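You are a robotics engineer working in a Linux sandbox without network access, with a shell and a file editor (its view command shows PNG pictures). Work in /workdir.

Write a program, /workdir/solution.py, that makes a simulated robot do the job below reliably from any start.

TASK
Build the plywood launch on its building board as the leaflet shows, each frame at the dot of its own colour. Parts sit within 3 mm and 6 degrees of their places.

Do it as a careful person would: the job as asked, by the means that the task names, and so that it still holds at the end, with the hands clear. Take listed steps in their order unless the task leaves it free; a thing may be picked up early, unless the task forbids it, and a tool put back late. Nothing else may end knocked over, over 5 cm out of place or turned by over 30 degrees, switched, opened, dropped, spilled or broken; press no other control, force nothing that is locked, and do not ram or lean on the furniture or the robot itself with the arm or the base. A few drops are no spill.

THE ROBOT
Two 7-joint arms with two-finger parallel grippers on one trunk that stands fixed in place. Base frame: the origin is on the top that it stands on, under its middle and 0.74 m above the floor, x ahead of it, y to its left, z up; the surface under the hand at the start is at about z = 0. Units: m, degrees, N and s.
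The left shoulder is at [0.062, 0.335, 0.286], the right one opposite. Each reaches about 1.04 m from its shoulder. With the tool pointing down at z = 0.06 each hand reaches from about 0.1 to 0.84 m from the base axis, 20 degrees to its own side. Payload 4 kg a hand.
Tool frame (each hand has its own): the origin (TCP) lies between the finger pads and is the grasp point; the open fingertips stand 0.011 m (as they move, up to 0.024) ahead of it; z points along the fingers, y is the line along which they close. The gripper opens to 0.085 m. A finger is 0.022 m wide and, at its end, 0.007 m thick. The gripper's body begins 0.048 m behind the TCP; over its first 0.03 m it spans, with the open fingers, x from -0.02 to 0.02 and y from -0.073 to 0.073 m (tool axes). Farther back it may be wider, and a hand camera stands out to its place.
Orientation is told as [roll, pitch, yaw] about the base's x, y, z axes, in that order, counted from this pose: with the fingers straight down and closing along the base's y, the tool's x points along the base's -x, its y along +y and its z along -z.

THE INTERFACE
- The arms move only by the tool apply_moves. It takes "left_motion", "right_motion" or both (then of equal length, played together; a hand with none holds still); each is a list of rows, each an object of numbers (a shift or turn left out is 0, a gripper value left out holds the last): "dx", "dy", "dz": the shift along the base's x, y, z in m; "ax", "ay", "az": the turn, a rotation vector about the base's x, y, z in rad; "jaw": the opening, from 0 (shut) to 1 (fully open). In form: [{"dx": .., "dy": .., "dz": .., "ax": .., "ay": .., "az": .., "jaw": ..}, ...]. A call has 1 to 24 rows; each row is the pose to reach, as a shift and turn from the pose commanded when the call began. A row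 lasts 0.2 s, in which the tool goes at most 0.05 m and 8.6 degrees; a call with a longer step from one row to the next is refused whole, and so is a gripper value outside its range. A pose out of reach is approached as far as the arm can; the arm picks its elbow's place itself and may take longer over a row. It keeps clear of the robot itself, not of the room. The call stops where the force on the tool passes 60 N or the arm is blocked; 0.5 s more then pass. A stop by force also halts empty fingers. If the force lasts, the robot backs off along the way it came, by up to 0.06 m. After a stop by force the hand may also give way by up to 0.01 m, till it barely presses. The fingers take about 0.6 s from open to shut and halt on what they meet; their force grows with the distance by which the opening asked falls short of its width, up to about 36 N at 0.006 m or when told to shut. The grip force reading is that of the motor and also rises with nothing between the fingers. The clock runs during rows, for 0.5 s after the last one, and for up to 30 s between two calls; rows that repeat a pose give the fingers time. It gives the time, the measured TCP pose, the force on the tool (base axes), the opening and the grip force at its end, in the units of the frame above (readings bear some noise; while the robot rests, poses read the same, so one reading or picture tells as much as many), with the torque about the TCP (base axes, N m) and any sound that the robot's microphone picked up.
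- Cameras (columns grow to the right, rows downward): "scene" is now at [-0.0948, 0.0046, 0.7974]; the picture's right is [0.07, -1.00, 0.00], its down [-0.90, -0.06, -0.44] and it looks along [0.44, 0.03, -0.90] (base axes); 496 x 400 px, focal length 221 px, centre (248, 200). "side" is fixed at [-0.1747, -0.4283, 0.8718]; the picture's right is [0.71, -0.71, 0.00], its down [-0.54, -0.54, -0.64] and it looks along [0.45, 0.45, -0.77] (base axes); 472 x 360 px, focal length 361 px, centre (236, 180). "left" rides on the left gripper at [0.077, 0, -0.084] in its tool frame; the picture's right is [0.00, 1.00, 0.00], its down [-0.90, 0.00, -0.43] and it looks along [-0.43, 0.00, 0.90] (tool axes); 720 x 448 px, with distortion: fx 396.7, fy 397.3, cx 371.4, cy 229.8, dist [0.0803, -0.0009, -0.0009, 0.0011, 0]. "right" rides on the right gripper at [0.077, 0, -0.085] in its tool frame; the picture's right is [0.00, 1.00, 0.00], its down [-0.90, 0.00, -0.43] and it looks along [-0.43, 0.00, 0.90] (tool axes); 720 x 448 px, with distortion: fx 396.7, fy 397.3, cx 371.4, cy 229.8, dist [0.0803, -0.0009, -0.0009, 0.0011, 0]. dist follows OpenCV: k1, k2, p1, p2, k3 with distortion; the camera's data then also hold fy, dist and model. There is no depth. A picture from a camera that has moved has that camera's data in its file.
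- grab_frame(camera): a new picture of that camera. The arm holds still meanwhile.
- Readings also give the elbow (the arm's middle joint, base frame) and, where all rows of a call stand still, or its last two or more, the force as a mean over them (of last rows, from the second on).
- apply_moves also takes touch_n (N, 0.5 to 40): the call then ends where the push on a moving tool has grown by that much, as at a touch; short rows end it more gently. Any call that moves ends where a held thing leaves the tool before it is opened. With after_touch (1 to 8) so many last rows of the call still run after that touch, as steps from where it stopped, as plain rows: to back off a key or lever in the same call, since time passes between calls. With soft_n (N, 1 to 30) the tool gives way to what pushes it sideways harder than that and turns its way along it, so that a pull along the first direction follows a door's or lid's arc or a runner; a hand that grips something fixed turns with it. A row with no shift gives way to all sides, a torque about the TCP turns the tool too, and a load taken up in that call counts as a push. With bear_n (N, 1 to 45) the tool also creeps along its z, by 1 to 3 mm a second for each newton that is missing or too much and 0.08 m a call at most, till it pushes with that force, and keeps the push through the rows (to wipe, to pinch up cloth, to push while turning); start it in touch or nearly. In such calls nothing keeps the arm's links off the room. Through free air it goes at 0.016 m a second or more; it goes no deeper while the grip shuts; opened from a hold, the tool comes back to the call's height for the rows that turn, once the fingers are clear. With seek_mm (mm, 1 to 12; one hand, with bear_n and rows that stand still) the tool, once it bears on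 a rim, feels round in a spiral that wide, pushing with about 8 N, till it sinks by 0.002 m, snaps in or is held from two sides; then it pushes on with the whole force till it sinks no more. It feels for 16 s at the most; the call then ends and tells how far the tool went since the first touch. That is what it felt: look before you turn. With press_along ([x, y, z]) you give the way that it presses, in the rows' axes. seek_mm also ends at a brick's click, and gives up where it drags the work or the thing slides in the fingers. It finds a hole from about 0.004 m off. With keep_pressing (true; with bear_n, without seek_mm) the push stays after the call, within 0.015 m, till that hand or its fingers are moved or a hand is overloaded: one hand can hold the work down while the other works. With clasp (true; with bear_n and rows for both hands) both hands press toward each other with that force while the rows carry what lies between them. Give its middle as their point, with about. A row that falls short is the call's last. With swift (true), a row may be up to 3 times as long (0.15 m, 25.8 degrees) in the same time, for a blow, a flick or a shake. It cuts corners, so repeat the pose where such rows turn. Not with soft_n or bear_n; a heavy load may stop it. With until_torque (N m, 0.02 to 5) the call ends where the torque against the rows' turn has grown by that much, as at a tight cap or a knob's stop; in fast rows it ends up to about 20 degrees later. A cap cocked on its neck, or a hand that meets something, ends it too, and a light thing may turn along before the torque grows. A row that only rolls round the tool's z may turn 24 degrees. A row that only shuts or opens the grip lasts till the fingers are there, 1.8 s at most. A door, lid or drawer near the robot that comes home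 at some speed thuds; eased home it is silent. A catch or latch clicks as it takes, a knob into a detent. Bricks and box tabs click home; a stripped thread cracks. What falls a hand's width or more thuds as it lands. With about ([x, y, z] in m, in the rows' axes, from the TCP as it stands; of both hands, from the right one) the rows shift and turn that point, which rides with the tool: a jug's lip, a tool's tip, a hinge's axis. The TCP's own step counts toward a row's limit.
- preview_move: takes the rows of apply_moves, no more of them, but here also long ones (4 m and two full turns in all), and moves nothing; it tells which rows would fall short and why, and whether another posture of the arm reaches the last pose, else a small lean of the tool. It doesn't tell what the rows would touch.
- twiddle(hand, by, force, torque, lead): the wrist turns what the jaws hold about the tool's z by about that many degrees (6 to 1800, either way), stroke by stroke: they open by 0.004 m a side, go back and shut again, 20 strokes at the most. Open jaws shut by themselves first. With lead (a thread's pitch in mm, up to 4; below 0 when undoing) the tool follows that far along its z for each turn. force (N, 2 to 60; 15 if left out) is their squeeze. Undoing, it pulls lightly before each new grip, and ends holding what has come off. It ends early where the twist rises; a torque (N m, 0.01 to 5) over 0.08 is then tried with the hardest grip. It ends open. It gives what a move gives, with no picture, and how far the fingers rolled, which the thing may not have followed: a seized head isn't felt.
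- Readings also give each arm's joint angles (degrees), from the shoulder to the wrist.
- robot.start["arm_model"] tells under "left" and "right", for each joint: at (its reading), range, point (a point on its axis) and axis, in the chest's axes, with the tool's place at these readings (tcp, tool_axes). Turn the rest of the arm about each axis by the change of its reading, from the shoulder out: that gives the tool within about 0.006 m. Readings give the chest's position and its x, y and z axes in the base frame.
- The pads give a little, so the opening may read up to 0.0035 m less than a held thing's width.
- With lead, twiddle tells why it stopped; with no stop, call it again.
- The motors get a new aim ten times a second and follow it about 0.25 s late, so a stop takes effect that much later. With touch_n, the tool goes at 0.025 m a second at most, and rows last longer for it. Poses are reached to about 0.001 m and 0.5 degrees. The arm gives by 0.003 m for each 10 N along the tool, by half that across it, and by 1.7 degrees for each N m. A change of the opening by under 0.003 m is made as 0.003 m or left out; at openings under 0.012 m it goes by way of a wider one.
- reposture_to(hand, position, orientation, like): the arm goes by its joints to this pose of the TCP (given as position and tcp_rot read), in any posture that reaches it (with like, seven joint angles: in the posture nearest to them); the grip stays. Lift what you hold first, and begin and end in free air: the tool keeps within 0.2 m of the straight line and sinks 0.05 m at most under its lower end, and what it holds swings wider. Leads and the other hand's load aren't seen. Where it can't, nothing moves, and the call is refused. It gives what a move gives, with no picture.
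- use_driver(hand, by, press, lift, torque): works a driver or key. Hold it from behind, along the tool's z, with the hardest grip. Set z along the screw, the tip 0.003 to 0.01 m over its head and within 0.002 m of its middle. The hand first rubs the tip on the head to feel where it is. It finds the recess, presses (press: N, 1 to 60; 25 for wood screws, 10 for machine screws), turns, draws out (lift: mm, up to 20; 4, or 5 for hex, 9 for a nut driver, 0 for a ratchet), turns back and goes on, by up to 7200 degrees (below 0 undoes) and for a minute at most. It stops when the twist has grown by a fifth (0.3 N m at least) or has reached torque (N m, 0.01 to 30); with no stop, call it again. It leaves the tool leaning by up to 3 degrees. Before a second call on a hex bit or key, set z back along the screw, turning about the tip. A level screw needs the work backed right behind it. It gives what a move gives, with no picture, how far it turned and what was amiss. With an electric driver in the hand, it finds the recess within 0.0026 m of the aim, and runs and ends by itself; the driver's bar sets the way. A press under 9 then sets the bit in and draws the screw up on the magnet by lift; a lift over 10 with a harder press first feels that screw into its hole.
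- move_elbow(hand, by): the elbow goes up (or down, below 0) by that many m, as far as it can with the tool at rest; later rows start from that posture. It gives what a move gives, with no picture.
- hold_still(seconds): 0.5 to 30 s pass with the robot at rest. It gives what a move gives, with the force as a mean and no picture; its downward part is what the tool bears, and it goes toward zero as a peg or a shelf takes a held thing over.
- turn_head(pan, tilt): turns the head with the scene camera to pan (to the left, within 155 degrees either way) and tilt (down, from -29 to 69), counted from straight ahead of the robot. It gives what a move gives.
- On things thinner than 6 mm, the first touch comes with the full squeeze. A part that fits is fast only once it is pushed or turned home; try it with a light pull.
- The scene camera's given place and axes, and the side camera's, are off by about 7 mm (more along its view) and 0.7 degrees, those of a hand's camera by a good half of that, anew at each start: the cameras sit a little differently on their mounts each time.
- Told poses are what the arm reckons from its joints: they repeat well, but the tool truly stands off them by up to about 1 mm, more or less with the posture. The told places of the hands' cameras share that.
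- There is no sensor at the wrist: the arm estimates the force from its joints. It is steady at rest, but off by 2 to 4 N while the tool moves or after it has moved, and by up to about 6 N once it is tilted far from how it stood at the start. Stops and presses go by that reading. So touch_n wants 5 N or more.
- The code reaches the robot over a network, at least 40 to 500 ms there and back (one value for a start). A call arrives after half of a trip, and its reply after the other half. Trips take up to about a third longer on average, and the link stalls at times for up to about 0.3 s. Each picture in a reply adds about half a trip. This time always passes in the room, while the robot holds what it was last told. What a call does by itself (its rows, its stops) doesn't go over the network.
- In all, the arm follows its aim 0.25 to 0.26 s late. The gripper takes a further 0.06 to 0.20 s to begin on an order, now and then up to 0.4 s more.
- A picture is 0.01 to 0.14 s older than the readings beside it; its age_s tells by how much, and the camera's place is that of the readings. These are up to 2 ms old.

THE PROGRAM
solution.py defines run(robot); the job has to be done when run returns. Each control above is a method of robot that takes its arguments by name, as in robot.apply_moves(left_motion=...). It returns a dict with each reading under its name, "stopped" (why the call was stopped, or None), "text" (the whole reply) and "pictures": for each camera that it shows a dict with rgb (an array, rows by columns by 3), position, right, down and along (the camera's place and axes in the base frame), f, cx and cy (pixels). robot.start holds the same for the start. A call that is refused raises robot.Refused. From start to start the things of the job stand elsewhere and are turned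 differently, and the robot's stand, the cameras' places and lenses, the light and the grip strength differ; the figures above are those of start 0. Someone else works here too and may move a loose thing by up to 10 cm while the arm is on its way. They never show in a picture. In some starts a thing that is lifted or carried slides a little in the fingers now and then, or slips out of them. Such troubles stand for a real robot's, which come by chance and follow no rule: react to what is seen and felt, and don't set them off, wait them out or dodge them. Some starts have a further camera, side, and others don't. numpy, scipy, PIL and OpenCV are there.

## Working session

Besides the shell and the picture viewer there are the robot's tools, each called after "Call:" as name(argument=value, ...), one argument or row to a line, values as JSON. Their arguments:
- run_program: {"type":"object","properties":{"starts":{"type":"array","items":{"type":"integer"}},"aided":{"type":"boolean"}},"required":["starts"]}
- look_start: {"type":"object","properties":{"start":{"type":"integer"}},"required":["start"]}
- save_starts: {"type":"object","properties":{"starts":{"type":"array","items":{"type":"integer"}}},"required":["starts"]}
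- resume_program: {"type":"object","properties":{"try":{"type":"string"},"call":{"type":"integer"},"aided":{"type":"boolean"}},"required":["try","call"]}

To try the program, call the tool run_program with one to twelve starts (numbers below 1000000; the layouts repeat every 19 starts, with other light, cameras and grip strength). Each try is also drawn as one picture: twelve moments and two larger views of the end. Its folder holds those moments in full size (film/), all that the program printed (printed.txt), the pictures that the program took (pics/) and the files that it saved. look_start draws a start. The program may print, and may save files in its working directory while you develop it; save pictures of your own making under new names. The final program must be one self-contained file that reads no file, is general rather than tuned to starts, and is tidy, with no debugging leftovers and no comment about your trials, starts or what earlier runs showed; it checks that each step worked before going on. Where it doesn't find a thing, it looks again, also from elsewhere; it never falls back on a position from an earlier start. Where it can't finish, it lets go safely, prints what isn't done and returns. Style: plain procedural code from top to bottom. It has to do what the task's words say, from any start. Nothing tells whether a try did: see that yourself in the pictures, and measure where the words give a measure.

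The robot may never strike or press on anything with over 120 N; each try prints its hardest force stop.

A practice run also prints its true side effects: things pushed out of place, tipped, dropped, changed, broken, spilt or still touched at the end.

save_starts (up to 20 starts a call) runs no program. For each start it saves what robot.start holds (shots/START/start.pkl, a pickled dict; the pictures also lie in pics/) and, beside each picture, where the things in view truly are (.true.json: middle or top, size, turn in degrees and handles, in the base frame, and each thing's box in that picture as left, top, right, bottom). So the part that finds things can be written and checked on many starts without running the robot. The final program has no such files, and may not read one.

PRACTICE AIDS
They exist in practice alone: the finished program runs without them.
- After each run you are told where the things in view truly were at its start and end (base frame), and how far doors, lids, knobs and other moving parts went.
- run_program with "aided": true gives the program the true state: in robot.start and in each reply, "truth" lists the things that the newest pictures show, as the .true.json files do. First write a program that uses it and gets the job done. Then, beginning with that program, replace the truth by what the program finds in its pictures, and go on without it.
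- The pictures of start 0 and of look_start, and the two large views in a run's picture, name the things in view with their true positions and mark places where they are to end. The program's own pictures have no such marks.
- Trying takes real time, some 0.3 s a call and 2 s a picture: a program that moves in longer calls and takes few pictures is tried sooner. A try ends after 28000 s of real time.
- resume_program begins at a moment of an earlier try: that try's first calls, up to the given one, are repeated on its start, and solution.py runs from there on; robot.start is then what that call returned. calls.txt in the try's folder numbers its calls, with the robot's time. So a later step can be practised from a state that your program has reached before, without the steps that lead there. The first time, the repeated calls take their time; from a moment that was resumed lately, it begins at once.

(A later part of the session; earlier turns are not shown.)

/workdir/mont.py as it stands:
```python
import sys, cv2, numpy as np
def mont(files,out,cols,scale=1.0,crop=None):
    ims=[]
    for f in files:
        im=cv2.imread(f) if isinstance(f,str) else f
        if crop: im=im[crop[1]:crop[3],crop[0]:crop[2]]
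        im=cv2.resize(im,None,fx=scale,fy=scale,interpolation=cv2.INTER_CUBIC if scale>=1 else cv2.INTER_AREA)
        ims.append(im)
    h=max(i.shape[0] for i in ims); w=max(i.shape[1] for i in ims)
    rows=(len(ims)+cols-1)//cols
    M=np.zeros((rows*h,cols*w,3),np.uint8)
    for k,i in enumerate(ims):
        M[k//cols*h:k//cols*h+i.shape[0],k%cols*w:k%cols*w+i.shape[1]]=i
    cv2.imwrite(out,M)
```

```bash
cd /workdir && cat p7_survey.py p8_pick.py
```

```text
# ---------------------------------------------------------------- looking over the bench

# Points of the bench in the boat's frame (mm), with the camera's distance, the hand's yaw and its lean.
# The first three of each hand show the board.
TOUR = {
    "left": [(110, 0, 0.28, 110, 5), (90, 150, 0.40, 180, 20), (110, -20, 0.36, -100, 10),
             (-220, -40, 0.42, 180, 10), (-230, 230, 0.42, 180, 25)],
    "right": [(150, 0, 0.28, -110, 5), (160, -50, 0.40, 190, 10), (190, 90, 0.38, 100, 15),
              (440, -20, 0.42, 180, 10), (430, 270, 0.42, 180, 25)],
}
BENCH = ((0.08, 0.08, 0), (0.42, 0.52))


def find_board():
    """The rough poses of the board and the leaflets, from the head's camera."""
    view = as_view("scene", cell["start"]["pictures"]["scene"])
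    board = spot_board(view)
    for pan, tilt in ((0, 64), (25, 60), (-25, 60), (0, 50), (50, 60), (-50, 60)):
        if board is None:
            send("turn_head", pan=pan, tilt=tilt)
            view = take_picture("scene")
            board = spot_board(view)
    if board is None:
        raise Trouble("the building board wasn't found")
    cell["board"] = board
    cell["leaflets"] = [fit_leaflet(board @ shift(0.05, 0.265), [view], [0.1, 0.06, 0.15]), board @ shift(0.826, 0.277)]


def fit_leaflet(T, views, ranges):
    def place(x):
        return T @ nudge(np.r_[x[:2], 0, 0, 0, x[2]])

    return place(fit([(view, SHAPES["leaflet"], place) for view in views], [0.06, 0.05, 0.1], ranges)[0])


def tour(hand, turned=0):
    """The hand's pictures of its half of the bench, each with the readings that go with it."""
    park(other(hand))
    set_opening(hand, FULL_OPENING)
    views = []
    for x, y, distance, yaw, lean in TOUR[hand]:
        for change in (turned, turned + 20, turned - 20):
            goal = looking_at(carry(cell["board"], (x * MM, y * MM, 0)), distance, yaw + change, lean)
            angles = best_posture(hand, [goal], load_of(hand))[0]
            if angles is not None:
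                travel(hand, goal, angles)
                views.append(take_picture(hand))
                break
    return views


def rests_of(kind):
    return [shift(z=0.004 if kind in ("keel", "stringer", "mast") or kind.endswith("frame") else 0)]


def known_things(without=None):
    return [(SHAPES[thing["kind"]], thing["pose"]) for thing in cell["things"] if thing["pose"] is not None and thing is not without]


def survey():
    """Measures the cameras' mounts, the board, the racks and where the parts lie."""
    find_board()
    rough = cell["board"]
    views = {hand: tour(hand) for hand in HANDS}
    park("right")
    boards = [calibrate(hand, [views[hand][k] for k in (2, 0, 1)]) for hand in HANDS]
    board = cell["board"] = boards[0] @ nudge(six_of(inv(boards[0]) @ boards[1]) / 2)
    views = views["left"] + views["right"]
    for view in views:
        view["pose"] = view["told"] @ cell["mount"][view["camera"]]
    cell["leaflets"] = [fit_leaflet(board @ inv(rough) @ T, views, [0.03, 0.025, 0.06]) for T in cell["leaflets"]]
    cell["fixtures"] = [(SHAPES["board"], board), (SHAPES["next kit"], board)]
    racks = {}
    for kind, middle in (("keel rack", (0.135, 0.16, 0)), ("frame rack", (-0.15, 0.06, 0))):
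        T, sure = find(kind, views, [np.eye(4)], [], carry(board, middle), (0.22, 0.25))
        if sure > 0.2:
            cell["fixtures"].append((SHAPES[kind], T))
            racks[kind.split()[0]] = T[:3, 3]
    for thing in sorted(cell["things"], key=lambda thing: list(LOOKS).index(thing["kind"])):
        rack = racks.get(thing["kind"].split()[-1])
        if rack is None or not spot(thing, views, rack, (0.18, 0.18)):
            spot(thing, views, carry(board, BENCH[0]), BENCH[1])
        if thing["kind"] == "mast" and thing["pose"] is not None:
            cell["fixtures"].append((SHAPES["mast stand"], pose(thing["pose"][:3, 3] * [1, 1, 0])))


def spot(thing, views, middle, reach):
    """Looks for a part in pictures and notes its pose; tells whether it is there."""
    others = known_things(thing)
    slots = [rack @ shift(x, y, 0.004) for model, rack in cell["fixtures"] if model is SHAPES["frame rack"] and thing["kind"].endswith("frame")
             for x in (-0.0525, 0, 0.0525) for y in (-0.065, 0.065)]
    slots = [slot for slot in slots if all(difference(slot, T)[0] > 0.01 for _, T in others)]
    T, sure = find(thing["kind"], views, rests_of(thing["kind"]), others, middle, reach, slots)
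    note("spot", thing["kind"], round(sure, 2), None if T is None else brief(inv(cell["board"]) @ T))  # DEV
    if sure < 0.17:
        return False
    thing["pose"] = T
    if thing["kind"] == "wheelhouse":
        thing["bow"] = 0
        note_bow(thing, views)
    return True


def note_bow(thing, views):
    """Adds what the views show of the way that the wheelhouse faces."""
    thing["bow"] += bow_first(thing["pose"], views, obstacles(thing))
    if thing["bow"] < 0:
        thing["pose"], thing["bow"] = thing["pose"] @ turn("z", 180), -thing["bow"]


def views_of(point, distance, leans, count):
    """Pictures of a point from several sides, by the hand that is best placed for it."""
    options = []
    for hand in HANDS:
        for yaw in range(0, 360, 30):
            for rank, lean in enumerate(leans):
                goal = looking_at(point, distance, yaw, lean)
                angles, cost = best_posture(hand, [goal], load_with(FULL_OPENING), alone(hand))
                if angles is not None and hand_room(goal, FULL_OPENING, cloud(obstacles())) > 0.025:
                    options.append((cost + rank, hand, yaw, goal))
                    break
    views, yaws = [], []
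    for _, hand, yaw, goal in sorted(options, key=lambda option: option[0]):
        if len(views) < count and all(abs((yaw - seen + 180) % 360 - 180) > 80 for seen in yaws):
            park(other(hand))
            travel(hand, goal)
            set_opening(hand, FULL_OPENING)
            views.append(take_picture(hand))
            yaws.append(yaw)
    return views


def look_for(thing):
    """Finds a part anew: first about where it was last seen, then all over the bench, from two sets of places."""
    last, thing["pose"] = thing.get("last"), None
    if last is not None:
        radius = np.linalg.norm(SHAPES[thing["kind"]]["points"], axis=1).max()
        views = views_of(last * [1, 1, 0], 0.33 + radius / 2, (10, 25, -5), 4)
        dump_views(thing, views)  # DEV
        if spot(thing, views, last, (0.13 + radius,) * 2):
            return
        raise Enough("not found")  # DEV
    for turned in (0, 35):
        if spot(thing, tour("left", turned) + tour("right", -turned), carry(cell["board"], BENCH[0]), BENCH[1]):
            return
    raise Trouble(f"the {thing['kind']} wasn't found")


# ---------------------------------------------------------------- choosing a grip

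HOVER = 0.06


def grips_of(kind):
    """(cost, the tool's pose in the part's frame, width) of each way to grip a part that stands upright."""
    grips = []
    for x, y, z, yaw, width, cost in GRIPS[kind]:
        for turned in range(0, 360, 30) if yaw is None else (yaw, yaw + 180):
            for lean in (0, 15, -15, 30, -30, 45, -45):
                sine = np.sin(np.radians(lean))
                tip = shift(x * MM, y * MM, z * MM + 0.011 * abs(sine)) @ turn("z", turned) @ shift(-0.008 * sine)
                tool = tip @ turn("y", lean) @ TOOL_DOWN @ shift(z=-fingertip(width * MM))
                if hand_room(shift(z=1) @ tool, width * MM, SHAPES[kind]["skin"] + UP) > -0.4 * MM:
                    grips.append((cost + abs(lean) / 15, tool, width * MM))
    return sorted(grips, key=lambda grip: grip[0])


def jaw_room(tool, width, points):
    """The opening at which the fingers best pass a part of this width, and what its lack of room costs."""
    best, shut = (np.inf, None), hand_room(tool, width, points)
    for gap in (0.008, 0.0055, 0.004):
        if shut > 0.0012 and 150 * (0.008 - gap) < best[0]:
            wide = min(width + 2 * gap, FULL_OPENING)
            room = min(hand_room(tool, wide, points), shut)
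            if room > 0.0012:
                best = min(best, (500 * max(0.005 - room, 0) + 150 * (0.008 - gap), wide))
    return best[::-1]


def cloud_near(T, without):
    """Points of all things but one that are near enough to a part at this pose for the hand to meet them."""
    points = cloud(obstacles(without))
    return points[length(points - T[:3, 3]) < 0.26]


def seat_of(thing):
    """Where a part is to go, as the part under it stands."""
    for host in cell["things"]:
        if host["kind"] == FITS[thing["kind"]][3] and host["home"]:
            return host["pose"] @ inv(host["seat"]) @ thing["seat"]
    return cell["board"] @ thing["seat"]


def plan_seat(hand, thing, in_hand, width):
    """The best way to put a part that is held so in its place: (cost, the part's pose, the opening to let go, posture)."""
    period = FITS[thing["kind"]][0]
    seat, points, best = seat_of(thing), cloud_near(seat_of(thing), thing), (np.inf, None, None, None)
    for yaw in range(0, 360, period or 30):
        tool = seat @ turn("z", yaw) @ inv(in_hand)
        wide, cost = jaw_room(tool, width, points)
        if cost < best[0]:
            angles, strain = best_posture(hand, [shift(z=HOVER) @ tool, tool], load_with(wide, thing["kind"], in_hand), alone(hand))
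            if cost + strain < best[0]:
                best = (cost + strain, seat @ turn("z", yaw), wide, angles)
    return best


def way_to(tool):
    """The tool's poses on the way in to a grip and up from it."""
    return [tool @ shift(z=-0.08), tool, shift(z=HOVER) @ tool, shift(z=HOVER + 0.03) @ tool]


def plan_grip(thing, to_seat):
    """The best (hand, grip, width, opening) to take a part; if to_seat, one with which it can also be fitted, where there is one."""
    points, best = cloud_near(thing["pose"], thing), (np.inf, None)
    for cost, grip, width in grips_of(thing["kind"]):
        if cost + 0.3 > best[0]:
            break
        tool = thing["pose"] @ grip
        wide, tight = jaw_room(tool, width, points)
        for hand in HANDS:
            total = cost + tight + thing["failed"].count((hand, round(heading(tool) / 30))) * 3
            if total < best[0]:
                total += best_posture(hand, way_to(tool), load_with(wide), alone(hand))[1]
            if to_seat and total < best[0]:
                total += min(plan_seat(hand, thing, inv(grip), width)[0], 12)
            if total < best[0]:
                best = (total, (hand, grip, width, wide))
    if best[1] is None:
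        raise Trouble(f"no hand can get at the {thing['kind']}")
    note("grip", thing["kind"], best[1][0], "cost %.1f" % best[0], brief(best[1][1] @ TOOL_DOWN), best[1][2:])  # DEV
    return best[1]


# ---------------------------------------------------------------- taking a part

def look_closely(hand, thing, views, ranges):
    """Adds a picture and fits the part's pose anew; it is Trouble if the part isn't where it was."""
    kind, screens = thing["kind"], obstacles(thing)
    views.append(take_picture(hand))
    T, share = settle(kind, thing["pose"], views[-1:], screens, ranges)
    note("close", kind, round(share, 2), brief(inv(thing["pose"]) @ T), true_error(kind, T))  # DEV
    keep(views[-1], [(SHAPES[kind], T)], "close " + kind)  # DEV
    if share < 0.4:
        thing["last"], thing["pose"] = thing["pose"][:3, 3], None
        raise Trouble(f"the {kind} isn't where it was")
    thing["pose"] = settle(kind, T, views, screens, ranges / 3)[0] if len(views) > 1 else T


def pick(thing, to_seat=True):
    """Takes a part and lifts it clear; gives the hand that holds it."""
    kind = thing["kind"]
    hand, grip, width, wide = plan_grip(thing, to_seat)
    park(other(hand))
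    tool = thing["pose"] @ grip
    thing["failed"].append((hand, round(heading(tool) / 30)))
    set_opening(hand, wide)
    travel(hand, tool @ shift(z=-0.08), best_posture(hand, way_to(tool), load_with(wide))[0])
    views = []
    look_closely(hand, thing, views, leeway(kind) * [0.7, 1, 0.5, 1, 0.5, 1])
    depth = fingertip(width) - carry(inv(grip), SHAPES[kind]["points"])[:, 2].min()
    move_freely(hand, thing["pose"] @ grip @ shift(z=-min(depth + 0.012, 0.05)))
    look_closely(hand, thing, views, leeway(kind) * 0.4)
    tool = thing["pose"] @ grip
    move_freely(hand, tool @ shift(z=-min(depth + 0.004, 0.045)))
    move(hand, tool, 0.005, touch_n=8)
    note("down", cell["reading"]["stopped"], brief(inv(tool) @ tool_pose(hand)), cell["reading"][hand + "_wrist_force"])  # DEV
    if difference(tool_pose(hand), tool)[0] > 0.0025:
        move(hand, tool @ shift(z=-0.08))
        raise Trouble(f"the fingers met something on the way to the {kind}")
    set_opening(hand, 0)
    note("shut", cell["reading"][hand + "_opening"], cell["reading"][hand + "_gripper_force"], cell["reading"][hand + "_wrist_force"])  # DEV
    thing.update({"width": width, "in hand": inv(grip), "pose": None})
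    cell["held"][hand] = thing
    if not holds(hand):
        cell["held"].pop(hand)
        thing["last"] = tool[:3, 3]
        set_opening(hand, wide)
        move(hand, tool @ shift(z=-0.08))
        raise Trouble(f"the fingers missed the {kind}")
    move(hand, shift(z=0.024) @ tool, 0.008)
    move_freely(hand, shift(z=HOVER) @ tool)
    thing["failed"].pop()
    return hand


# ---------------------------------------------------------------- putting a part aside

def over_board(thing):
    points = carry(inv(cell["board"]) @ thing["pose"], SHAPES[thing["kind"]]["points"])
    return (to_box(points, np.array([-0.03, -0.058, 0]), np.array([0.3, 0.058, 0.2])) < 0).any()


def free_places(kind):
    """Poses at which a part would stand on the bare mat, those with room about them and in good reach first."""
    taken = np.ones((300, 300), np.uint8)
    taken[tuple((carry(inv(cell["board"]), cloud(obstacles()))[:, :2] / 0.005 + 150).astype(int).clip(0, 299).T)] = 0
    room = cv2.distanceTransform(cv2.erode(taken, np.ones((2, 2))), cv2.DIST_L2, 5) * 0.005
    own, places = SHAPES[kind]["points"][::8], []
    for x in np.arange(-0.36, 0.49, 0.03):
        for y in np.arange(-0.15, 0.34, 0.03):
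            for yaw in (0, 90, 180, 270):
                T = shift(x, y) @ turn("z", yaw)
                points = carry(T, own)
                spare = min(room[tuple((points[:, :2] / 0.005 + 150).astype(int).T)].min(), to_furniture(carry(cell["board"], points)).min() - 0.02)
                base = carry(cell["board"] @ T, (0, 0, 0))
                stretch = min(abs(np.hypot(base[0] - 0.06, base[1] - side) - 0.36) for side in (0.335, -0.335))
                if spare > 0.018 and carry(cell["board"], points)[:, 0].min() > 0.1:
                    places.append((60 * max(0.05 - spare, 0) + 5 * stretch, cell["board"] @ T))
    return sorted(places, key=lambda place: place[0])


def put_aside(hand):
    """Stands the held part on a free piece of the mat."""
    thing = cell["held"][hand]
    park(other(hand))
    points, best = cloud(obstacles()), (np.inf,)
    for cost, T in free_places(thing["kind"])[:200]:
        tool = T @ inv(thing["in hand"])
        cost += 2 * np.linalg.norm(tool[:3, 3] - tool_pose(hand)[:3, 3])
        if cost + 0.3 < best[0]:
            wide, tight = jaw_room(tool, thing["width"], points)
            angles, strain = best_posture(hand, [shift(z=HOVER) @ tool, tool], load_of(hand))
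            if cost + tight + strain < best[0]:
                best = (cost + tight + strain, T, tool, wide, angles)
    if len(best) == 1:
        raise Trouble(f"there is no free place for the {thing['kind']}")
    _, T, tool, wide, angles = best
    note("aside", thing["kind"], brief(inv(cell["board"]) @ T), best[0])  # DEV
    travel(hand, shift(z=HOVER) @ tool, angles)
    move_freely(hand, shift(z=0.008) @ tool)
    move(hand, shift(z=-0.005) @ tool, 0.001, touch_n=5)
    note("set down", cell["reading"]["stopped"], brief(inv(tool) @ tool_pose(hand)), cell["reading"][hand + "_wrist_force"])  # DEV
    let_go(hand, T, wide)


def let_go(hand, T, wide):
    """Opens the fingers on a part that stands at T and takes the hand back."""
    cell["held"].pop(hand)["pose"] = T
    set_opening(hand, wide)
    move_freely(hand, shift(z=HOVER) @ tool_pose(hand), 0.008)
```

```bash
cd /workdir && cat p9_place.py p0_dev.py dev.py kin.py; nproc; free -g
```

```text
# ---------------------------------------------------------------- fitting a part

def built():
    """The board and the parts that are in their places, as (shape, pose)."""
    return [(SHAPES["board"], cell["board"])] + [(SHAPES[thing["kind"]], thing["pose"]) for thing in cell["things"] if thing["home"]]


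def held_pose(hand):
    return tool_pose(hand) @ cell["held"][hand]["in hand"]


def watch(hand):
    """Brings the other hand to where its camera sees, from the side, the hovering part and its place below."""
    model, watcher, tool = SHAPES[cell["held"][hand]["kind"]], other(hand), shift(z=-HOVER) @ tool_pose(hand)
    T = tool @ cell["held"][hand]["in hand"]
    point = carry(T, model["points"].mean(0)) + 0.008 * UP
    screens, points = built() + [(hand_shape(opening(hand), 15), tool)], cloud(obstacles() + [(model, T), (model, held_pose(hand))])
    rivals = [joints(hand), reach(hand, [joints(hand)], tool)[0][0]]
    set_opening(watcher, FULL_OPENING)
    load, heights, options, ranked = load_of(watcher), skyline(), [], []
    for yaw in range(0, 360, 15):
        for distance, lean in ((0.23, -30), (0.27, -25), (0.32, -20)):
            goal = looking_at(point, distance, yaw, lean)
            eye = carry(goal @ CAMERA_MOUNT, (0, 0, 0))
            seen = 1 - hidden(eye, carry(T, model["points"][::5]), screens).mean()
            options.append((15 * distance + 2 * abs(unit(eye - point) @ tool[:3, 0]) - 2 * np.log(seen + 0.02), goal))
    for cost, goal in sorted(options, key=lambda option: option[0]):
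        if (len(ranked) < 3 or cost + 0.4 < min(option[0] for option in ranked)) and to_robot(carry(goal, load), watcher, rivals).min() > 0.03:
            angles, strain = best_posture(watcher, [goal], load, rivals, 0.03)
            if angles is not None and hand_room(goal, FULL_OPENING, points) > 0.025:
                ranked.append((cost + strain + 3 * (not way_is_clear(watcher, joints(watcher), angles, load, heights)), goal, angles))
    for cost, goal, angles in sorted(ranked, key=lambda option: option[0]):
        try:
            note("watch", brief(inv(cell["board"]) @ goal @ TOOL_DOWN), "%.1f" % cost)  # DEV
            return travel(watcher, goal, angles)
        except Blocked as trouble:
            note(trouble)  # DEV
            continue
    raise Trouble("the other hand has no place to watch from")


def boat_views(hand, thing, T, ranges):
    """A picture by each hand, with the cameras' poses set right by what they show of the board and the boat."""
    views, boat = [take_picture(camera) for camera in HANDS], merged(built())
    about = pose(T[:3, 3])
    for view in views:
        view["screens"] = view["screens"] + [(hand_shape(opening(other(view["camera"])), 15), tool_pose(other(view["camera"])))]
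        x, share, count = fit([(view, boat, lambda x: about @ nudge(x) @ inv(about))], [0.0015] * 3 + [0.004] * 3,
                              [ranges] * 2 + [ranges / 2, 0, 0, 0], [(SHAPES[thing["kind"]], T)])
        view["pose"] = about @ inv(nudge(x)) @ inv(about) @ view["pose"]
        note("  view", view["camera"], np.round(x * 1e3, 1), round(share, 2), count)  # DEV
    for host in cell["things"]:
        if host["kind"] == FITS[thing["kind"]][3]:
            host["pose"] = refit(host, views, [(SHAPES[thing["kind"]], T)], 0)[0]
    return views


def refit(thing, views, screens, ranges):
    """The pose of a part that stands on the boat, fitted anew, and the share of its edges that the views show."""
    def place(x):
        return thing["pose"] @ nudge(x)

    spreads = [0.001, 0.001, 0.001, 0.01, 0.01, 0.02 if FITS[thing["kind"]][0] else 1e-6]
    x, share, _ = fit([(view, SHAPES[thing["kind"]], place) for view in views], spreads,
                      [ranges] * 3 + [0] * 3 if ranges else None, obstacles(thing) + screens)
    return place(x), share


def measure(hand, leeway):
    """Sets right how the part lies in the hand, from a picture by each hand."""
    thing, tool = cell["held"][hand], tool_pose(hand)
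    model = SHAPES[thing["kind"]]
    views = boat_views(hand, thing, held_pose(hand), 0.003)
    pads = tool @ shift(z=fingertip(thing["width"]) - 0.008)

    def place(x):
        return pads @ nudge(x) @ inv(pads) @ tool @ thing["in hand"]

    swing = min(leeway / np.linalg.norm(carry(inv(pads) @ held_pose(hand), model["points"]), axis=1).max(), 0.25)
    x, share, count = fit([(view, model, place) for view in views], [leeway, 0.0015, leeway, 0.012, swing, 0.012],
                          [leeway, 0.002, leeway, 0, swing, 0], obstacles())
    note("  held", np.round(x * 1e3, 1), round(share, 2), count, true_error(thing["kind"], place(x)))  # DEV
    for view in views:  # DEV
        keep(view, built() + [(model, place(x))], "held " + thing["kind"])  # DEV
    if share > 0.4:
        thing["in hand"] = inv(tool) @ place(x)
    return share > 0.4


def aim(hand, seat):
    """The tool's pose that puts the held part at the seat."""
    thing, T = cell["held"][hand], held_pose(hand)
    if FITS[thing["kind"]][0] == 0:
        seat = seat @ turn("z", heading(inv(seat) @ T))
    return seat @ inv(thing["in hand"])


def insert(hand):
    """Fits the held part in its place, lets go, and checks that it sits there."""
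    thing = cell["held"][hand]
    kind, (_, clear, entry, _) = thing["kind"], FITS[thing["kind"]]
    cost, seat, wide, angles = plan_seat(hand, thing, thing["in hand"], thing["width"])
    if seat is None:
        put_aside(hand)
        raise Trouble(f"the {kind} needs another grip")
    turned = inv(seat_of(thing)) @ seat
    travel(hand, shift(z=HOVER) @ seat @ inv(thing["in hand"]), angles)
    watch(hand)
    for attempt in range(4):
        if not measure(hand, 0.005) and not measure(hand, 0.015):
            put_aside(hand)
            raise Trouble(f"the {kind} wasn't seen in the hand")
        move_freely(hand, shift(z=(clear + 10) * MM) @ aim(hand, seat_of(thing) @ turned), 0.02)
        for _ in range(3):
            move_exactly(hand, shift(z=(entry + 3) * MM) @ aim(hand, seat_of(thing) @ turned))
            measure(hand, 0.002)
            miss = six_of(inv(aim(hand, seat_of(thing) @ turned) @ thing["in hand"]) @ held_pose(hand))
            note(" miss", np.round(miss * 1e3, 1))  # DEV
            if np.linalg.norm(miss[:2]) < 0.001 and np.linalg.norm(miss[3:]) < 0.015:
                break
        move_exactly(hand, shift(z=(entry + 2) * MM) @ aim(hand, seat_of(thing) @ turned))
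        goal = aim(hand, seat_of(thing) @ turned)
        move(hand, shift(z=-0.003) @ goal, 0.002, touch_n=10)
        note(" in", cell["reading"]["stopped"], brief(inv(goal @ thing["in hand"]) @ held_pose(hand)), cell["reading"][hand + "_wrist_force"])  # DEV
        measure(hand, 0.002)
        gap = (inv(seat_of(thing)) @ held_pose(hand))[2, 3]
        note(" gap %.1f" % (gap * 1e3))  # DEV
        if gap < 0.002:
            break
        move_freely(hand, shift(z=HOVER - gap) @ tool_pose(hand), 0.01)
    else:
        put_aside(hand)
        raise Trouble(f"the {kind} didn't go home")
    let_go(hand, held_pose(hand), wide)
    views = boat_views(hand, thing, thing["pose"], 0.003)
    thing["pose"], share = refit(thing, views, [], 0.002)
    note(" done", kind, brief(inv(cell["board"] @ thing["seat"]) @ thing["pose"]), round(share, 2), true_error(kind, thing["pose"]))  # DEV
    thing["home"] = True
    for view in views:  # DEV
        keep(view, built(), "done " + kind)  # DEV
    park(other(hand))


# ---------------------------------------------------------------- the job

def build(thing):
    """One try at one part."""
    for loose in cell["things"]:
        if not loose["home"] and loose is not thing and loose["pose"] is not None and over_board(loose):
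            put_aside(pick(loose, to_seat=False))
    if thing["pose"] is None:
        look_for(thing)
    if thing["kind"] == "wheelhouse" and thing["bow"] < 3:
        note_bow(thing, views_of(thing["pose"][:3, 3] + 0.025 * UP, 0.25, (-15, 0, 15), 2))
    insert(pick(thing))


def run(robot):
    cell.update(robot=robot, start=robot.start, reading=robot.start, mount={}, mat={}, held={}, parked={}, fixtures=[], leaflets=[],
                things=[{"kind": kind, "seat": shift(x * MM, y * MM, z * MM), "pose": None, "home": False, "failed": []}
                        for kind, x, y, z in BUILD])
    try:
        if not resumed():  # DEV
            survey()  # DEV
        for thing in cell["things"]:
            checkpoint(thing)  # DEV
            for attempt in range(3):
                try:
                    if not thing["home"]:
                        build(thing)
                except Trouble as trouble:
                    print(trouble)
                    note("TROUBLE", trouble)  # DEV
                    if isinstance(trouble, Enough) or cell["held"]:  # DEV
                        raise Enough("stop")  # DEV
            if not thing["home"]:
                raise Trouble(f"the {thing['kind']} isn't fitted")
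        for hand in HANDS:
            park(hand)
    except Trouble as trouble:
        print(trouble)
    finally:  # DEV
        finish()  # DEV


# ---------------------------------------------------------------- development aids
import pickle as _pickle, time as _time, os as _os, base64 as _b64
np.set_printoptions(suppress=True, linewidth=200)
DEV = {"calls": 0, "kept": [], "truth": None, "until": None, "state": None, "lines": [], "t0": _time.time()}
_KIND = {'plywood keel': 'keel', 'ballast saddle': 'saddle', 'deck stringer': 'stringer', 'wheelhouse roof': 'roof', 'ship funnel': 'funnel', 'deck bollard': 'bollard', 'wooden mast': 'mast'}


class Counted:
    def __init__(self, robot):
        self.robot, self.Refused = robot, robot.Refused

    def __getattr__(self, name):
        def call(**k):
            DEV["calls"] += 1
            r = getattr(self.robot, name)(**k)
            DEV["pics"] = DEV.get("pics", 0) + (name == "grab_frame")
            if r.get("truth"):
                DEV["truth"] = r["truth"]
            return r
        return call


def note(*a):
    DEV["lines"].append("%4d %4.0f " % (DEV["calls"], cell["reading"]["t"]) + " ".join(x[:18] if str(x).startswith("stopped in") else str(x) for x in a))
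    open("notes.txt", "a").write(DEV["lines"][-1] + "\n")


def brief(T):
    return "[%.1f %.1f %.1f | %.1f %.1f %.1f]" % (*T[:3, 3] * 1e3, *Rotation.from_matrix(T[:3, :3]).as_euler("xyz", degrees=True))


def true_error(kind, T):
    t = DEV["truth"]
    if isinstance(t, dict):
        t = t.get("things", [x for v in t.values() if isinstance(v, list) for x in v])
    c = [x for x in t or [] if isinstance(x, dict) and _KIND.get(x["name"], x["name"].replace(" dot", "")) == kind]
    if not c:
        return ""
    DEV.setdefault("sizes", {})[kind] = c[0]["size"]
    x = min(c, key=lambda x: np.linalg.norm(np.array(x["centre"]) - T[:3, 3]))
    return "true-est [%.1f %.1f %.1f | %.1f]" % (*(np.array([*x["centre"][:2], x["foot_top_z"][0]]) - T[:3, 3]) * 1e3, (x["yaw"] - heading(T) + 90) % 180 - 90)


def keep(view, things, name):
    names = {id(m): k for k, m in SHAPES.items()}
    DEV["kept"].append({"name": name, "call": DEV["calls"], "view": {k: view[k] for k in ("camera", "told", "pose", "K", "dist", "tool", "opening")},
                        "n": view["n"], "things": [(names[id(m)], T) for m, T in things],
                        "hands": {h: (opening(h), tool_pose(h)) for h in HANDS}})


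class Enough(Trouble):
    pass


def state():
    names = {id(m): k for k, m in SHAPES.items()}
    s = {k: v for k, v in cell.items() if k not in ("robot", "reading")}
    s["start"] = {k: v for k, v in cell["start"].items() if k not in ("pictures", "truth")}
    s["fixtures"] = [(names[id(m)], T) for m, T in cell["fixtures"]]
    return s


def checkpoint(thing):
    k = [t is thing for t in cell["things"]].index(True)
    if not thing["home"]:
        _pickle.dump((DEV["calls"], state()), open("state_%d.pkl" % k, "wb"))
        note("=== part", k, thing["kind"], "call", DEV["calls"], "real %.0f" % (_time.time() - DEV["t0"]))
    if DEV["until"] is not None and k >= DEV["until"]:
        raise Enough("enough")


def resumed():
    cell["robot"] = Counted(cell["robot"])
    if DEV["state"] is None:
        return False
    DEV["calls"], s = _pickle.loads(_b64.b64decode(DEV["state"]))
    cell.update(s)
    cell["fixtures"] = [(SHAPES[k], T) for k, T in s["fixtures"]]
    for thing, (kind, x, y, z) in zip(cell["things"], BUILD):
        thing["seat"] = shift(x * MM, y * MM, z * MM)
    return True


def dump_views(thing, views):
    DEV["dumps"] = DEV.get("dumps", 0) + 1
    k = [t is thing for t in cell["things"]].index(True)
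    out = [{a: b for a, b in v.items() if a not in ("slopes", "tints", "screens")} for v in views]
    _pickle.dump((k, state(), out, DEV["truth"]), open("lost_%d.pkl" % DEV["dumps"], "wb"))


def finish():
    note(DEV.get("sizes"))
    _pickle.dump((DEV.get("pics", 0), DEV["kept"]), open("kept.pkl", "wb"))
    _pickle.dump((DEV["calls"], state()), open("state_end.pkl", "wb"))
    print("t", cell["reading"]["t"], "calls", DEV["calls"], "real %.0f" % (_time.time() - DEV["t0"]))
import json,glob,os
from core import *
from mont import mont
MOUNT=pose((0.077,0,-0.0845),np.array([[0,1,0],[-0.90183,0,-0.43209],[-0.43209,0,0.90183]]).T)
def load(f,err=None):
    c=json.load(open(f[:-4]+'.json')); rgb=cv2.imread(f)[...,::-1].copy()
    R=np.array([c['right'],c['down'],c['along']]).T; u,s,v=np.linalg.svd(R); R=u@v
    V=dict(rgb=rgb,told=pose(c['position'],R),K=np.array([[c['f'],0,c['cx']],[0,c.get('fy',c['f']),c['cy']],[0,0,1.]]),dist=np.array(c.get('dist',[0]*5),float),name=f,screens=[])
    V['pose']=V['told']@(nudge(np.array(err)) if err is not None else np.eye(4)); V['tool']=V['told']@inv(MOUNT)
    return V
def ortho(V,T,xr,yr,res=0.25,grid=10,label=True):
    """picture of plane z=0 of pose T; x to the right, y up; mm"""
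    xs=np.arange(xr[0],xr[1],res)+res/2; ys=np.arange(yr[1],yr[0],-res)-res/2
    X,Y=np.meshgrid(xs,ys); P=carry(T,np.stack([X,Y,0*X],-1)*MM); px=project(V,P)
    im=cv2.remap(V['rgb'],px.astype(np.float32),None,cv2.INTER_CUBIC)[...,::-1].copy()
    if grid:
        ov=im.copy()
        for x in np.arange(np.ceil(xr[0]/grid)*grid,xr[1],grid):
            u=int(round((x-xr[0])/res)); cv2.line(ov,(u,0),(u,im.shape[0]),(255,255,0),1)
        for y in np.arange(np.ceil(yr[0]/grid)*grid,yr[1],grid):
            v=int(round((yr[1]-y)/res)); cv2.line(ov,(0,v),(im.shape[1],v),(255,255,0),1)
        im=cv2.addWeighted(im,.7,ov,.3,0)
        st=grid*max(1,int(np.ceil(36*res/grid)))
        for x in np.arange(np.ceil(xr[0]/st)*st,xr[1],st): cv2.putText(im,'%g'%x,(int((x-xr[0])/res)+1,12),0,.38,(0,255,255),1)
        for y in np.arange(np.ceil(yr[0]/st)*st,yr[1],st): cv2.putText(im,'%g'%y,(1,int((yr[1]-y)/res)-2),0,.38,(0,255,255),1)
    return im
E4R=np.array([-0.0030068,-0.001136,0.00665,0.0059288,0.0014829,-0.0000937])  # start 0 right camera
def R4(n): return load(f'runs/004_start0/pics/{n:03d}_right.png',E4R)
def vstack(ims):
    w=max(i.shape[1] for i in ims); return np.vstack([np.pad(i,((0,4),(0,w-i.shape[1]),(0,0))) for i in ims])
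def hstack(ims):
    h=max(i.shape[0] for i in ims); return np.hstack([np.pad(i,((0,h-i.shape[0]),(0,4),(0,0))) for i in ims])
def bright(im,g=0.6): return (255*(im/255.)**g).astype(np.uint8)
B0=shift(0.2395,0.2058,-0.0003)@turn('z',-89.93)
def overlay(V,things,scale=2,crop=None,screens=(),g=0.75,pad=14):
    im=cv2.resize(bright(V['rgb'][...,::-1],g),None,fx=scale,fy=scale,interpolation=cv2.INTER_CUBIC); allp=[]
    for m,T in things:
        seen,px,ac=edges_in_view(V,m,T,[t for t in list(things)+list(screens) if t[1] is not T]); allp.append(px)
        for p in (px+.5)*scale-.5: cv2.circle(im,(int(round(p[0]*16)),int(round(p[1]*16))),int(10),(255,0,255),-1,cv2.LINE_AA,4)
    if crop=='auto':
        a=np.concatenate(allp); crop=(*np.maximum(a.min(0)-pad,0),*(a.max(0)+pad)) if len(a) else None
    if crop: im=im[int(crop[1]*scale):int(crop[3]*scale),int(crop[0]*scale):int(crop[2]*scale)]
    return im
def fit_dims(builder,par,obs,groups=None,gs=(.002,.002,.0005,.002,.002,.02),vs=(.0002,)*3+(.0005,)*3,ps=1.0,reaches=(3,3,2,2,1.3,1,1,.8),show=True):
    """builder(**par)->shape; obs=[(view,T,group)]; returns par, poses"""
    names=list(par); p0=np.array([par[k] for k in names],float); G=1+max(o[2] for o in obs); n=len(names)
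    x=np.zeros(n+6*G+6*len(obs)); sp=np.r_[[ps]*n,np.tile(gs,G),np.tile(vs,len(obs))]
    offs=np.arange(-7,7.01,.25)
    def P(i,x): return obs[i][1]@nudge(x[n+6*obs[i][2]:][:6])@nudge(x[n+6*G+6*i:][:6])
    for reach in reaches:
        pp=p0+x[:n]+1.234e-4; M=builder(**dict(zip(names,pp))); Md=[builder(**dict(zip(names,pp+1e-5*e))) for e in np.eye(n)]
        J=[];F=[];W=[]
        for i,(V,T,g) in enumerate(obs):
            seen,px,ac=edges_in_view(V,M,P(i,x),[])
            if not len(seen): continue
            st=cv2.GaussianBlur(edge_strength(V,px,ac,offs),(7,1),1.3)
            peak=(st[:,1:-1]>=st[:,:-2])&(st[:,1:-1]>st[:,2:]); b=1+np.argmax(peak*np.sqrt(st[:,1:-1])*np.exp(-.5*(offs[1:-1]/reach)**2),1)
            a_,b_,c_=[st[np.arange(len(b)),b+k] for k in(-1,0,1)]
            F.append(offs[b]+.25*np.clip((a_-c_)/np.minimum(2*(a_-2*b_+c_),-1e-6),-.5,.5)); W.append(peak.any(1)*b_**2/(b_**2+16))
            j=np.zeros((len(seen),len(x)))
            for k in range(n):
                if len(Md[k]['points'])==len(M['points']): j[:,k]=((project(V,carry(P(i,x),Md[k]['points'][seen]))-px)*ac).sum(1)/1e-5
            for k in list(range(n+6*g,n+6*g+6))+list(range(n+6*G+6*i,n+6*G+6*i+6)):
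                d=np.zeros(len(x)); d[k]=1e-6; j[:,k]=((project(V,carry(P(i,x+d),M['points'][seen]))-px)*ac).sum(1)/1e-6
            J.append(j)
        J=np.concatenate(J);F=np.concatenate(F);W=np.concatenate(W); s=np.zeros(len(x))
        for _ in range(8):
            w=W/(1+((F-J@s)/(.6*reach))**2); H=J.T@(J*w[:,None])+np.diag(sp**-2.); s=np.linalg.solve(H,J.T@(w*F)-x/sp**2)
        x=x+s
    sd=np.sqrt(np.diag(np.linalg.inv(H)))
    out=dict(zip(names,p0+x[:n]))
    if show:
        print(' '.join('%s=%.2f(%.2f)'%(k,out[k],sd[i]) for i,k in enumerate(names)),'| inl %.2f'%np.mean((abs(F-J@s)<1)&(W>.3)))
        print(' groups',[np.round(x[n+6*g:][:6]*1e3,1).tolist() for g in range(G)])
    return out,[P(i,x) for i in range(len(obs))]
E4L=np.array([-0.00067, 0.00087, -0.0066, -0.00041, -0.00243, 0.00033])
def L4(n): return load(f'runs/004_start0/pics/{n:03d}_left.png',E4L)
import pickle
class Fake:
    class Refused(Exception): pass
    def __init__(s,n):
        s.start=pickle.load(open(f'shots/{n}/start.pkl','rb')); s.r=dict(s.start); s.log=[]
    def reposture_to(s,hand,position,orientation,like):
        s.log.append((hand,'repost',np.round(position,3).tolist(),np.round(orientation).tolist(),np.round(like).tolist()))
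        s.r=dict(s.r); s.r[hand+'_position']=position; s.r[hand+'_tcp_rot']=orientation; s.r[hand+'_joint angles']=like; return s.r
    def apply_moves(s,**k):
        hand=[h for h in HANDS if h+'_motion' in k][0]; row=k[hand+'_motion'][-1]; T=tool_pose(hand); s.r=dict(s.r)
        g=lambda a:[row.get(c,0) for c in a]
        T=pose(T[:3,3]+g(('dx','dy','dz')),Rotation.from_rotvec(g(('ax','ay','az'))).as_matrix()@T[:3,:3])
        s.r[hand+'_joint angles']=reach(hand,[joints(hand)],T)[0][0].tolist(); s.r[hand+'_position']=T[:3,3].tolist()
        s.r[hand+'_tcp_rot']=Rotation.from_matrix(T[:3,:3]@TOOL_DOWN[:3,:3]).as_euler('xyz',degrees=True).tolist()
        if 'jaw' in row: s.r[hand+'_opening']=row['jaw']*.085
        s.log.append((hand,'move',np.round(T[:3,3],3).tolist())); return s.r
def truth(n):
    return json.load(open(f'shots/{n%19}/pics/000_scene.true.json'))['things']
def true_board(n):
    k=truth(n)[0]['centre']; return shift(k[0]-.205,k[1]+.138,0)@turn('z',-90)
def fake(n):
    F=Fake(n); cell.update(mat={},robot=F,start=F.start,reading=F.r,board=true_board(n),mount={},held={},things=[],fixtures=[],parked={},leaflets=[true_board(n)@shift(.082,.287),true_board(n)@shift(.826,.277)]); return F
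DATA={1:'007',3:'007',8:'007',24:'008',29:'008',31:'008',32:'008',33:'008',36:'008',37:'008'}
KIND={'plywood keel':'keel','ballast saddle':'saddle','deck stringer':'stringer','wheelhouse roof':'roof','ship funnel':'funnel'}
def true_things(n):
    out=[]
    for t in truth(n):
        k=KIND.get(t['name'],t['name'].replace(' dot','')); out.append((k,shift(t['centre'][0],t['centre'][1],t['foot_top_z'][0])@turn('z',t['yaw'])))
    return out
LEAF={1:(58.3,284.3,.2),3:(67.7,269.4,3.1),24:(66.6,279.5,.3),8:(75,279.4,0),29:(12.3,286.8,-.2),31:(104.3,282.4,-1.1),32:(75.3,278.4,-.1),33:(81.5,279.2,-.5),36:(67.6,249.7,.4),37:(74.2,278.7,.3)}
def data(n):
    f=f'cache/{n}.pkl'; F=fake(n%19)
    if not os.path.exists(f):
        os.makedirs('cache',exist_ok=True)
        B,log=pickle.load(open(f'runs/{DATA[n]}_start{n}/log.pkl','rb')); cell['board']=B; log=log[:10]
        for h,ids in (('left',[1,0,2] if n<19 else [2,0,1]),('right',[6,5,7] if n<19 else [7,5,6])):
            cell['board']=calibrate(h,[log[i] for i in ids])
        cell['leaflets']=[cell['board']@shift(LEAF[n][0]*MM,LEAF[n][1]*MM)@turn('z',LEAF[n][2]),cell['board']@shift(.826,.277)]
        for V in log:
            V['pose']=V['told']@cell['mount'][V['camera']]; V.pop('slopes',None); cell['reading']=V['reading']; V['screens']=[(hand_shape(V['opening']),V['tool'])]; V['blocked']=blocked_pixels(V)
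        pickle.dump((cell['board'],cell['mount'],log),open(f,'wb'))
    cell['board'],cell['mount'],log=pickle.load(open(f,'rb'))
    return log

def rundir(r): return glob.glob('runs/%03d*'%r if isinstance(r,int) else 'runs/%s*'%r)[0]
def kept(r):
    d=rundir(r); n,K=pickle.load(open(d+'/kept.pkl','rb')); fs=sorted(glob.glob(d+'/pics/*.png'),key=lambda f:int(os.path.basename(f).split('_')[0]))[-n:]
    for k in K:
        V=k['view']; k['file']=fs[k['n']-1]; V['screens']=[(hand_shape(w,10 if h==V['camera'] else 15),T) for h,(w,T) in k['hands'].items()]
    return K
def kview(k):
    V=k['view']
    if 'rgb' not in V: V['rgb']=cv2.imread(k['file'])[...,::-1].copy()
    return V
def kshow(k,scale=2,pad=25,plain=False,last=1,size=None):
    V=kview(k); th=[(SHAPES[a],T) for a,T in k['things']]
    px=np.concatenate([project(V,carry(T,m['points'])) for m,T in th[-last:]]); h,w=V['rgb'].shape[:2]
    crop=(max(px[:,0].min()-pad,0),max(px[:,1].min()-pad,0),min(px[:,0].max()+pad,w),min(px[:,1].max()+pad,h))
    if size: scale=size/max(crop[2]-crop[0],crop[3]-crop[1])
    im=overlay(V,[] if plain else th,scale,crop).copy(); cv2.putText(im,'%d %s'%(k['call'],k['name']),(2,12),0,.42,(0,255,255),1); return im
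def grid(ims,cols,f='view/a.png'): cv2.imwrite(f,vstack([hstack(ims[i:i+cols]) for i in range(0,len(ims),cols)]))
def obs_of(K,names,most=8):
    ks=[k for k in K if k['name'] in names]; groups={}
    for k in ks: groups.setdefault((os.path.dirname(k['file']),k['call']),[]).append(k)
    gs=list(groups.values()); gs=[gs[i] for i in np.unique(np.linspace(0,len(gs)-1,most).astype(int))]; obs=[]
    for g,kk in enumerate(gs):
        for k in kk:
            V=kview(k); V['screens']=V['screens'][:2]+[(SHAPES[a],T) for a,T in k['things'][:-1]]; obs.append((V,k['things'][-1][1],g))
    return obs
def lost(f):
    k,s,views,tr=pickle.load(open(f,'rb')); cell.update(s); cell['fixtures']=[(SHAPES[a],T) for a,T in s['fixtures']]
    for V in views: V['screens']=[(hand_shape(V['opening']),V['tool'])]
    return cell['things'][k],views,tr
def pshow(V,kind,T,size=250,pad=25,others=()):
    m=SHAPES[kind]; px=project(V,carry(T,m['points'])); h,w=V['rgb'].shape[:2]; c=(px.min(0)+px.max(0))/2; r=min(np.ptp(px,axis=0).max()/2+pad,220)
    c=np.clip(c,r,[w-r,h-r]); return overlay(V,[(m,T)],size/2/r,(c[0]-r,c[1]-r,c[0]+r,c[1]+r),screens=others)
"""kinematics-only dry run: python3 kin.py N..."""
import core,sys,time,dev
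from dev import *
BOLL={1:[(509,117),(182,237)],3:[(427,7),(520,159)],8:[(335,-64),(108,248)],5:[(199,-129),(280,93)],10:[(366,-52),(270,160)],12:[(278,101),(128,93)],13:[(371,175),(347,102)],14:[(32,241),(261,251)],17:[(330,-100),(262,100)],18:[(268,109),(282,252)]}
LEAFS=[(73,288,-1),(58,284,0),(65,266,0),(68,269,3),(42,270,-3),(67,280,0),(66,264,0),(91,256,4),(75,279,0),(106,248,0),(12,287,0),(-18,252,-1),(104,282,-1),(75,278,0),(82,279,0),(76,277,-1),(76,259,-4),(68,250,0),(74,279,0)]
class Kin(Fake):
    def __init__(s,n): Fake.__init__(s,n); s.r['stopped']=None; s.r['text']=''; s.t=0
    def reposture_to(s,hand,position,orientation,like):
        s.t+=1+abs(np.array(like)-joints(hand)).max()/19; r=Fake.reposture_to(s,hand,position,orientation,like); r['t']=s.t; return r
    def apply_moves(s,**k):
        hand=[h for h in HANDS if h+'_motion' in k][0]; row=k[hand+'_motion'][-1]
        if 'touch_n' in k and hand in cell['held']: row['dz']+=.003
        r=Fake.apply_moves(s,**k); s.t+=.7+.2*len(k[hand+'_motion']); r['t']=s.t
        if row.get('jaw')==0: r[hand+'_opening']=s.width
        return r
def setup(n):
    F=Kin(n); B=true_board(n); th=true_things(n); L=LEAFS[n]
    th+=[('mast',B@shift(-.015,.19,.004))]+[('bollard',B@shift(x*MM,y*MM)) for x,y in BOLL.get(n,[(340,100),(340,-80)])]
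    things=[]
    for kind,x,y,z in BUILD:
        k=[a for a,_ in th].index(kind); things.append({"kind": kind, "seat": shift(x * MM, y * MM, z * MM), "pose": th.pop(k)[1], "home": False, "failed": [],"bow":9})
    cell.update(mat={},robot=F,start=F.start,reading=F.r,board=B,mount={},held={},things=things,parked={},leaflets=[B@shift(L[0]*MM,L[1]*MM)@turn('z',L[2]),B@shift(.826,.277)],
        fixtures=[(SHAPES['board'],B),(SHAPES['next kit'],B),(SHAPES['keel rack'],B@shift(.135,.16)),(SHAPES['frame rack'],B@shift(-.1475,.06)),(SHAPES['mast stand'],B@shift(-.015,.19))])
    return F
LOG=[]
core.note=lambda *a: LOG.append(' '.join(map(str,a)))
core.look_closely=lambda *a,**k: None
core.measure=lambda *a: True
core.boat_views=lambda *a: []
core.refit=lambda thing,*a: (thing['pose'],1)
_pg=core.plan_grip
def pg(*a,**k):
    r=_pg(*a,**k); cell['robot'].width=r[2]; return r
core.plan_grip=pg
if __name__=='__main__':
  for n in map(int,sys.argv[1:]):
    F=setup(n); t=time.time(); LOG.clear(); park('right'); park('left'); out=[]
    for thing in cell['things']:
        for a in range(3):
            try:
                if not thing['home']: build(thing)
            except Trouble as e: out.append('%s: %s'%(thing['kind'],e))
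        if not thing['home']: out.append('FAILED'); break
    hi=[l for l in LOG if l.startswith('grip') and float(l.split('cost ')[1].split()[0])>3]
    print(n,'cpu %.0f sim %.0f'%(time.time()-t,F.t),out,[' '.join(l.split('[')[0].split()[1:])+' '+l.split('|')[1].split()[1] for l in hi],flush=True)
    open('/tmp/kin%d.txt'%n,'w').write('\n'.join(LOG))
2
               total        used        free      shared  buff/cache   available
Mem:               3           0           3           0           0           3
Swap:              0           0           0
```

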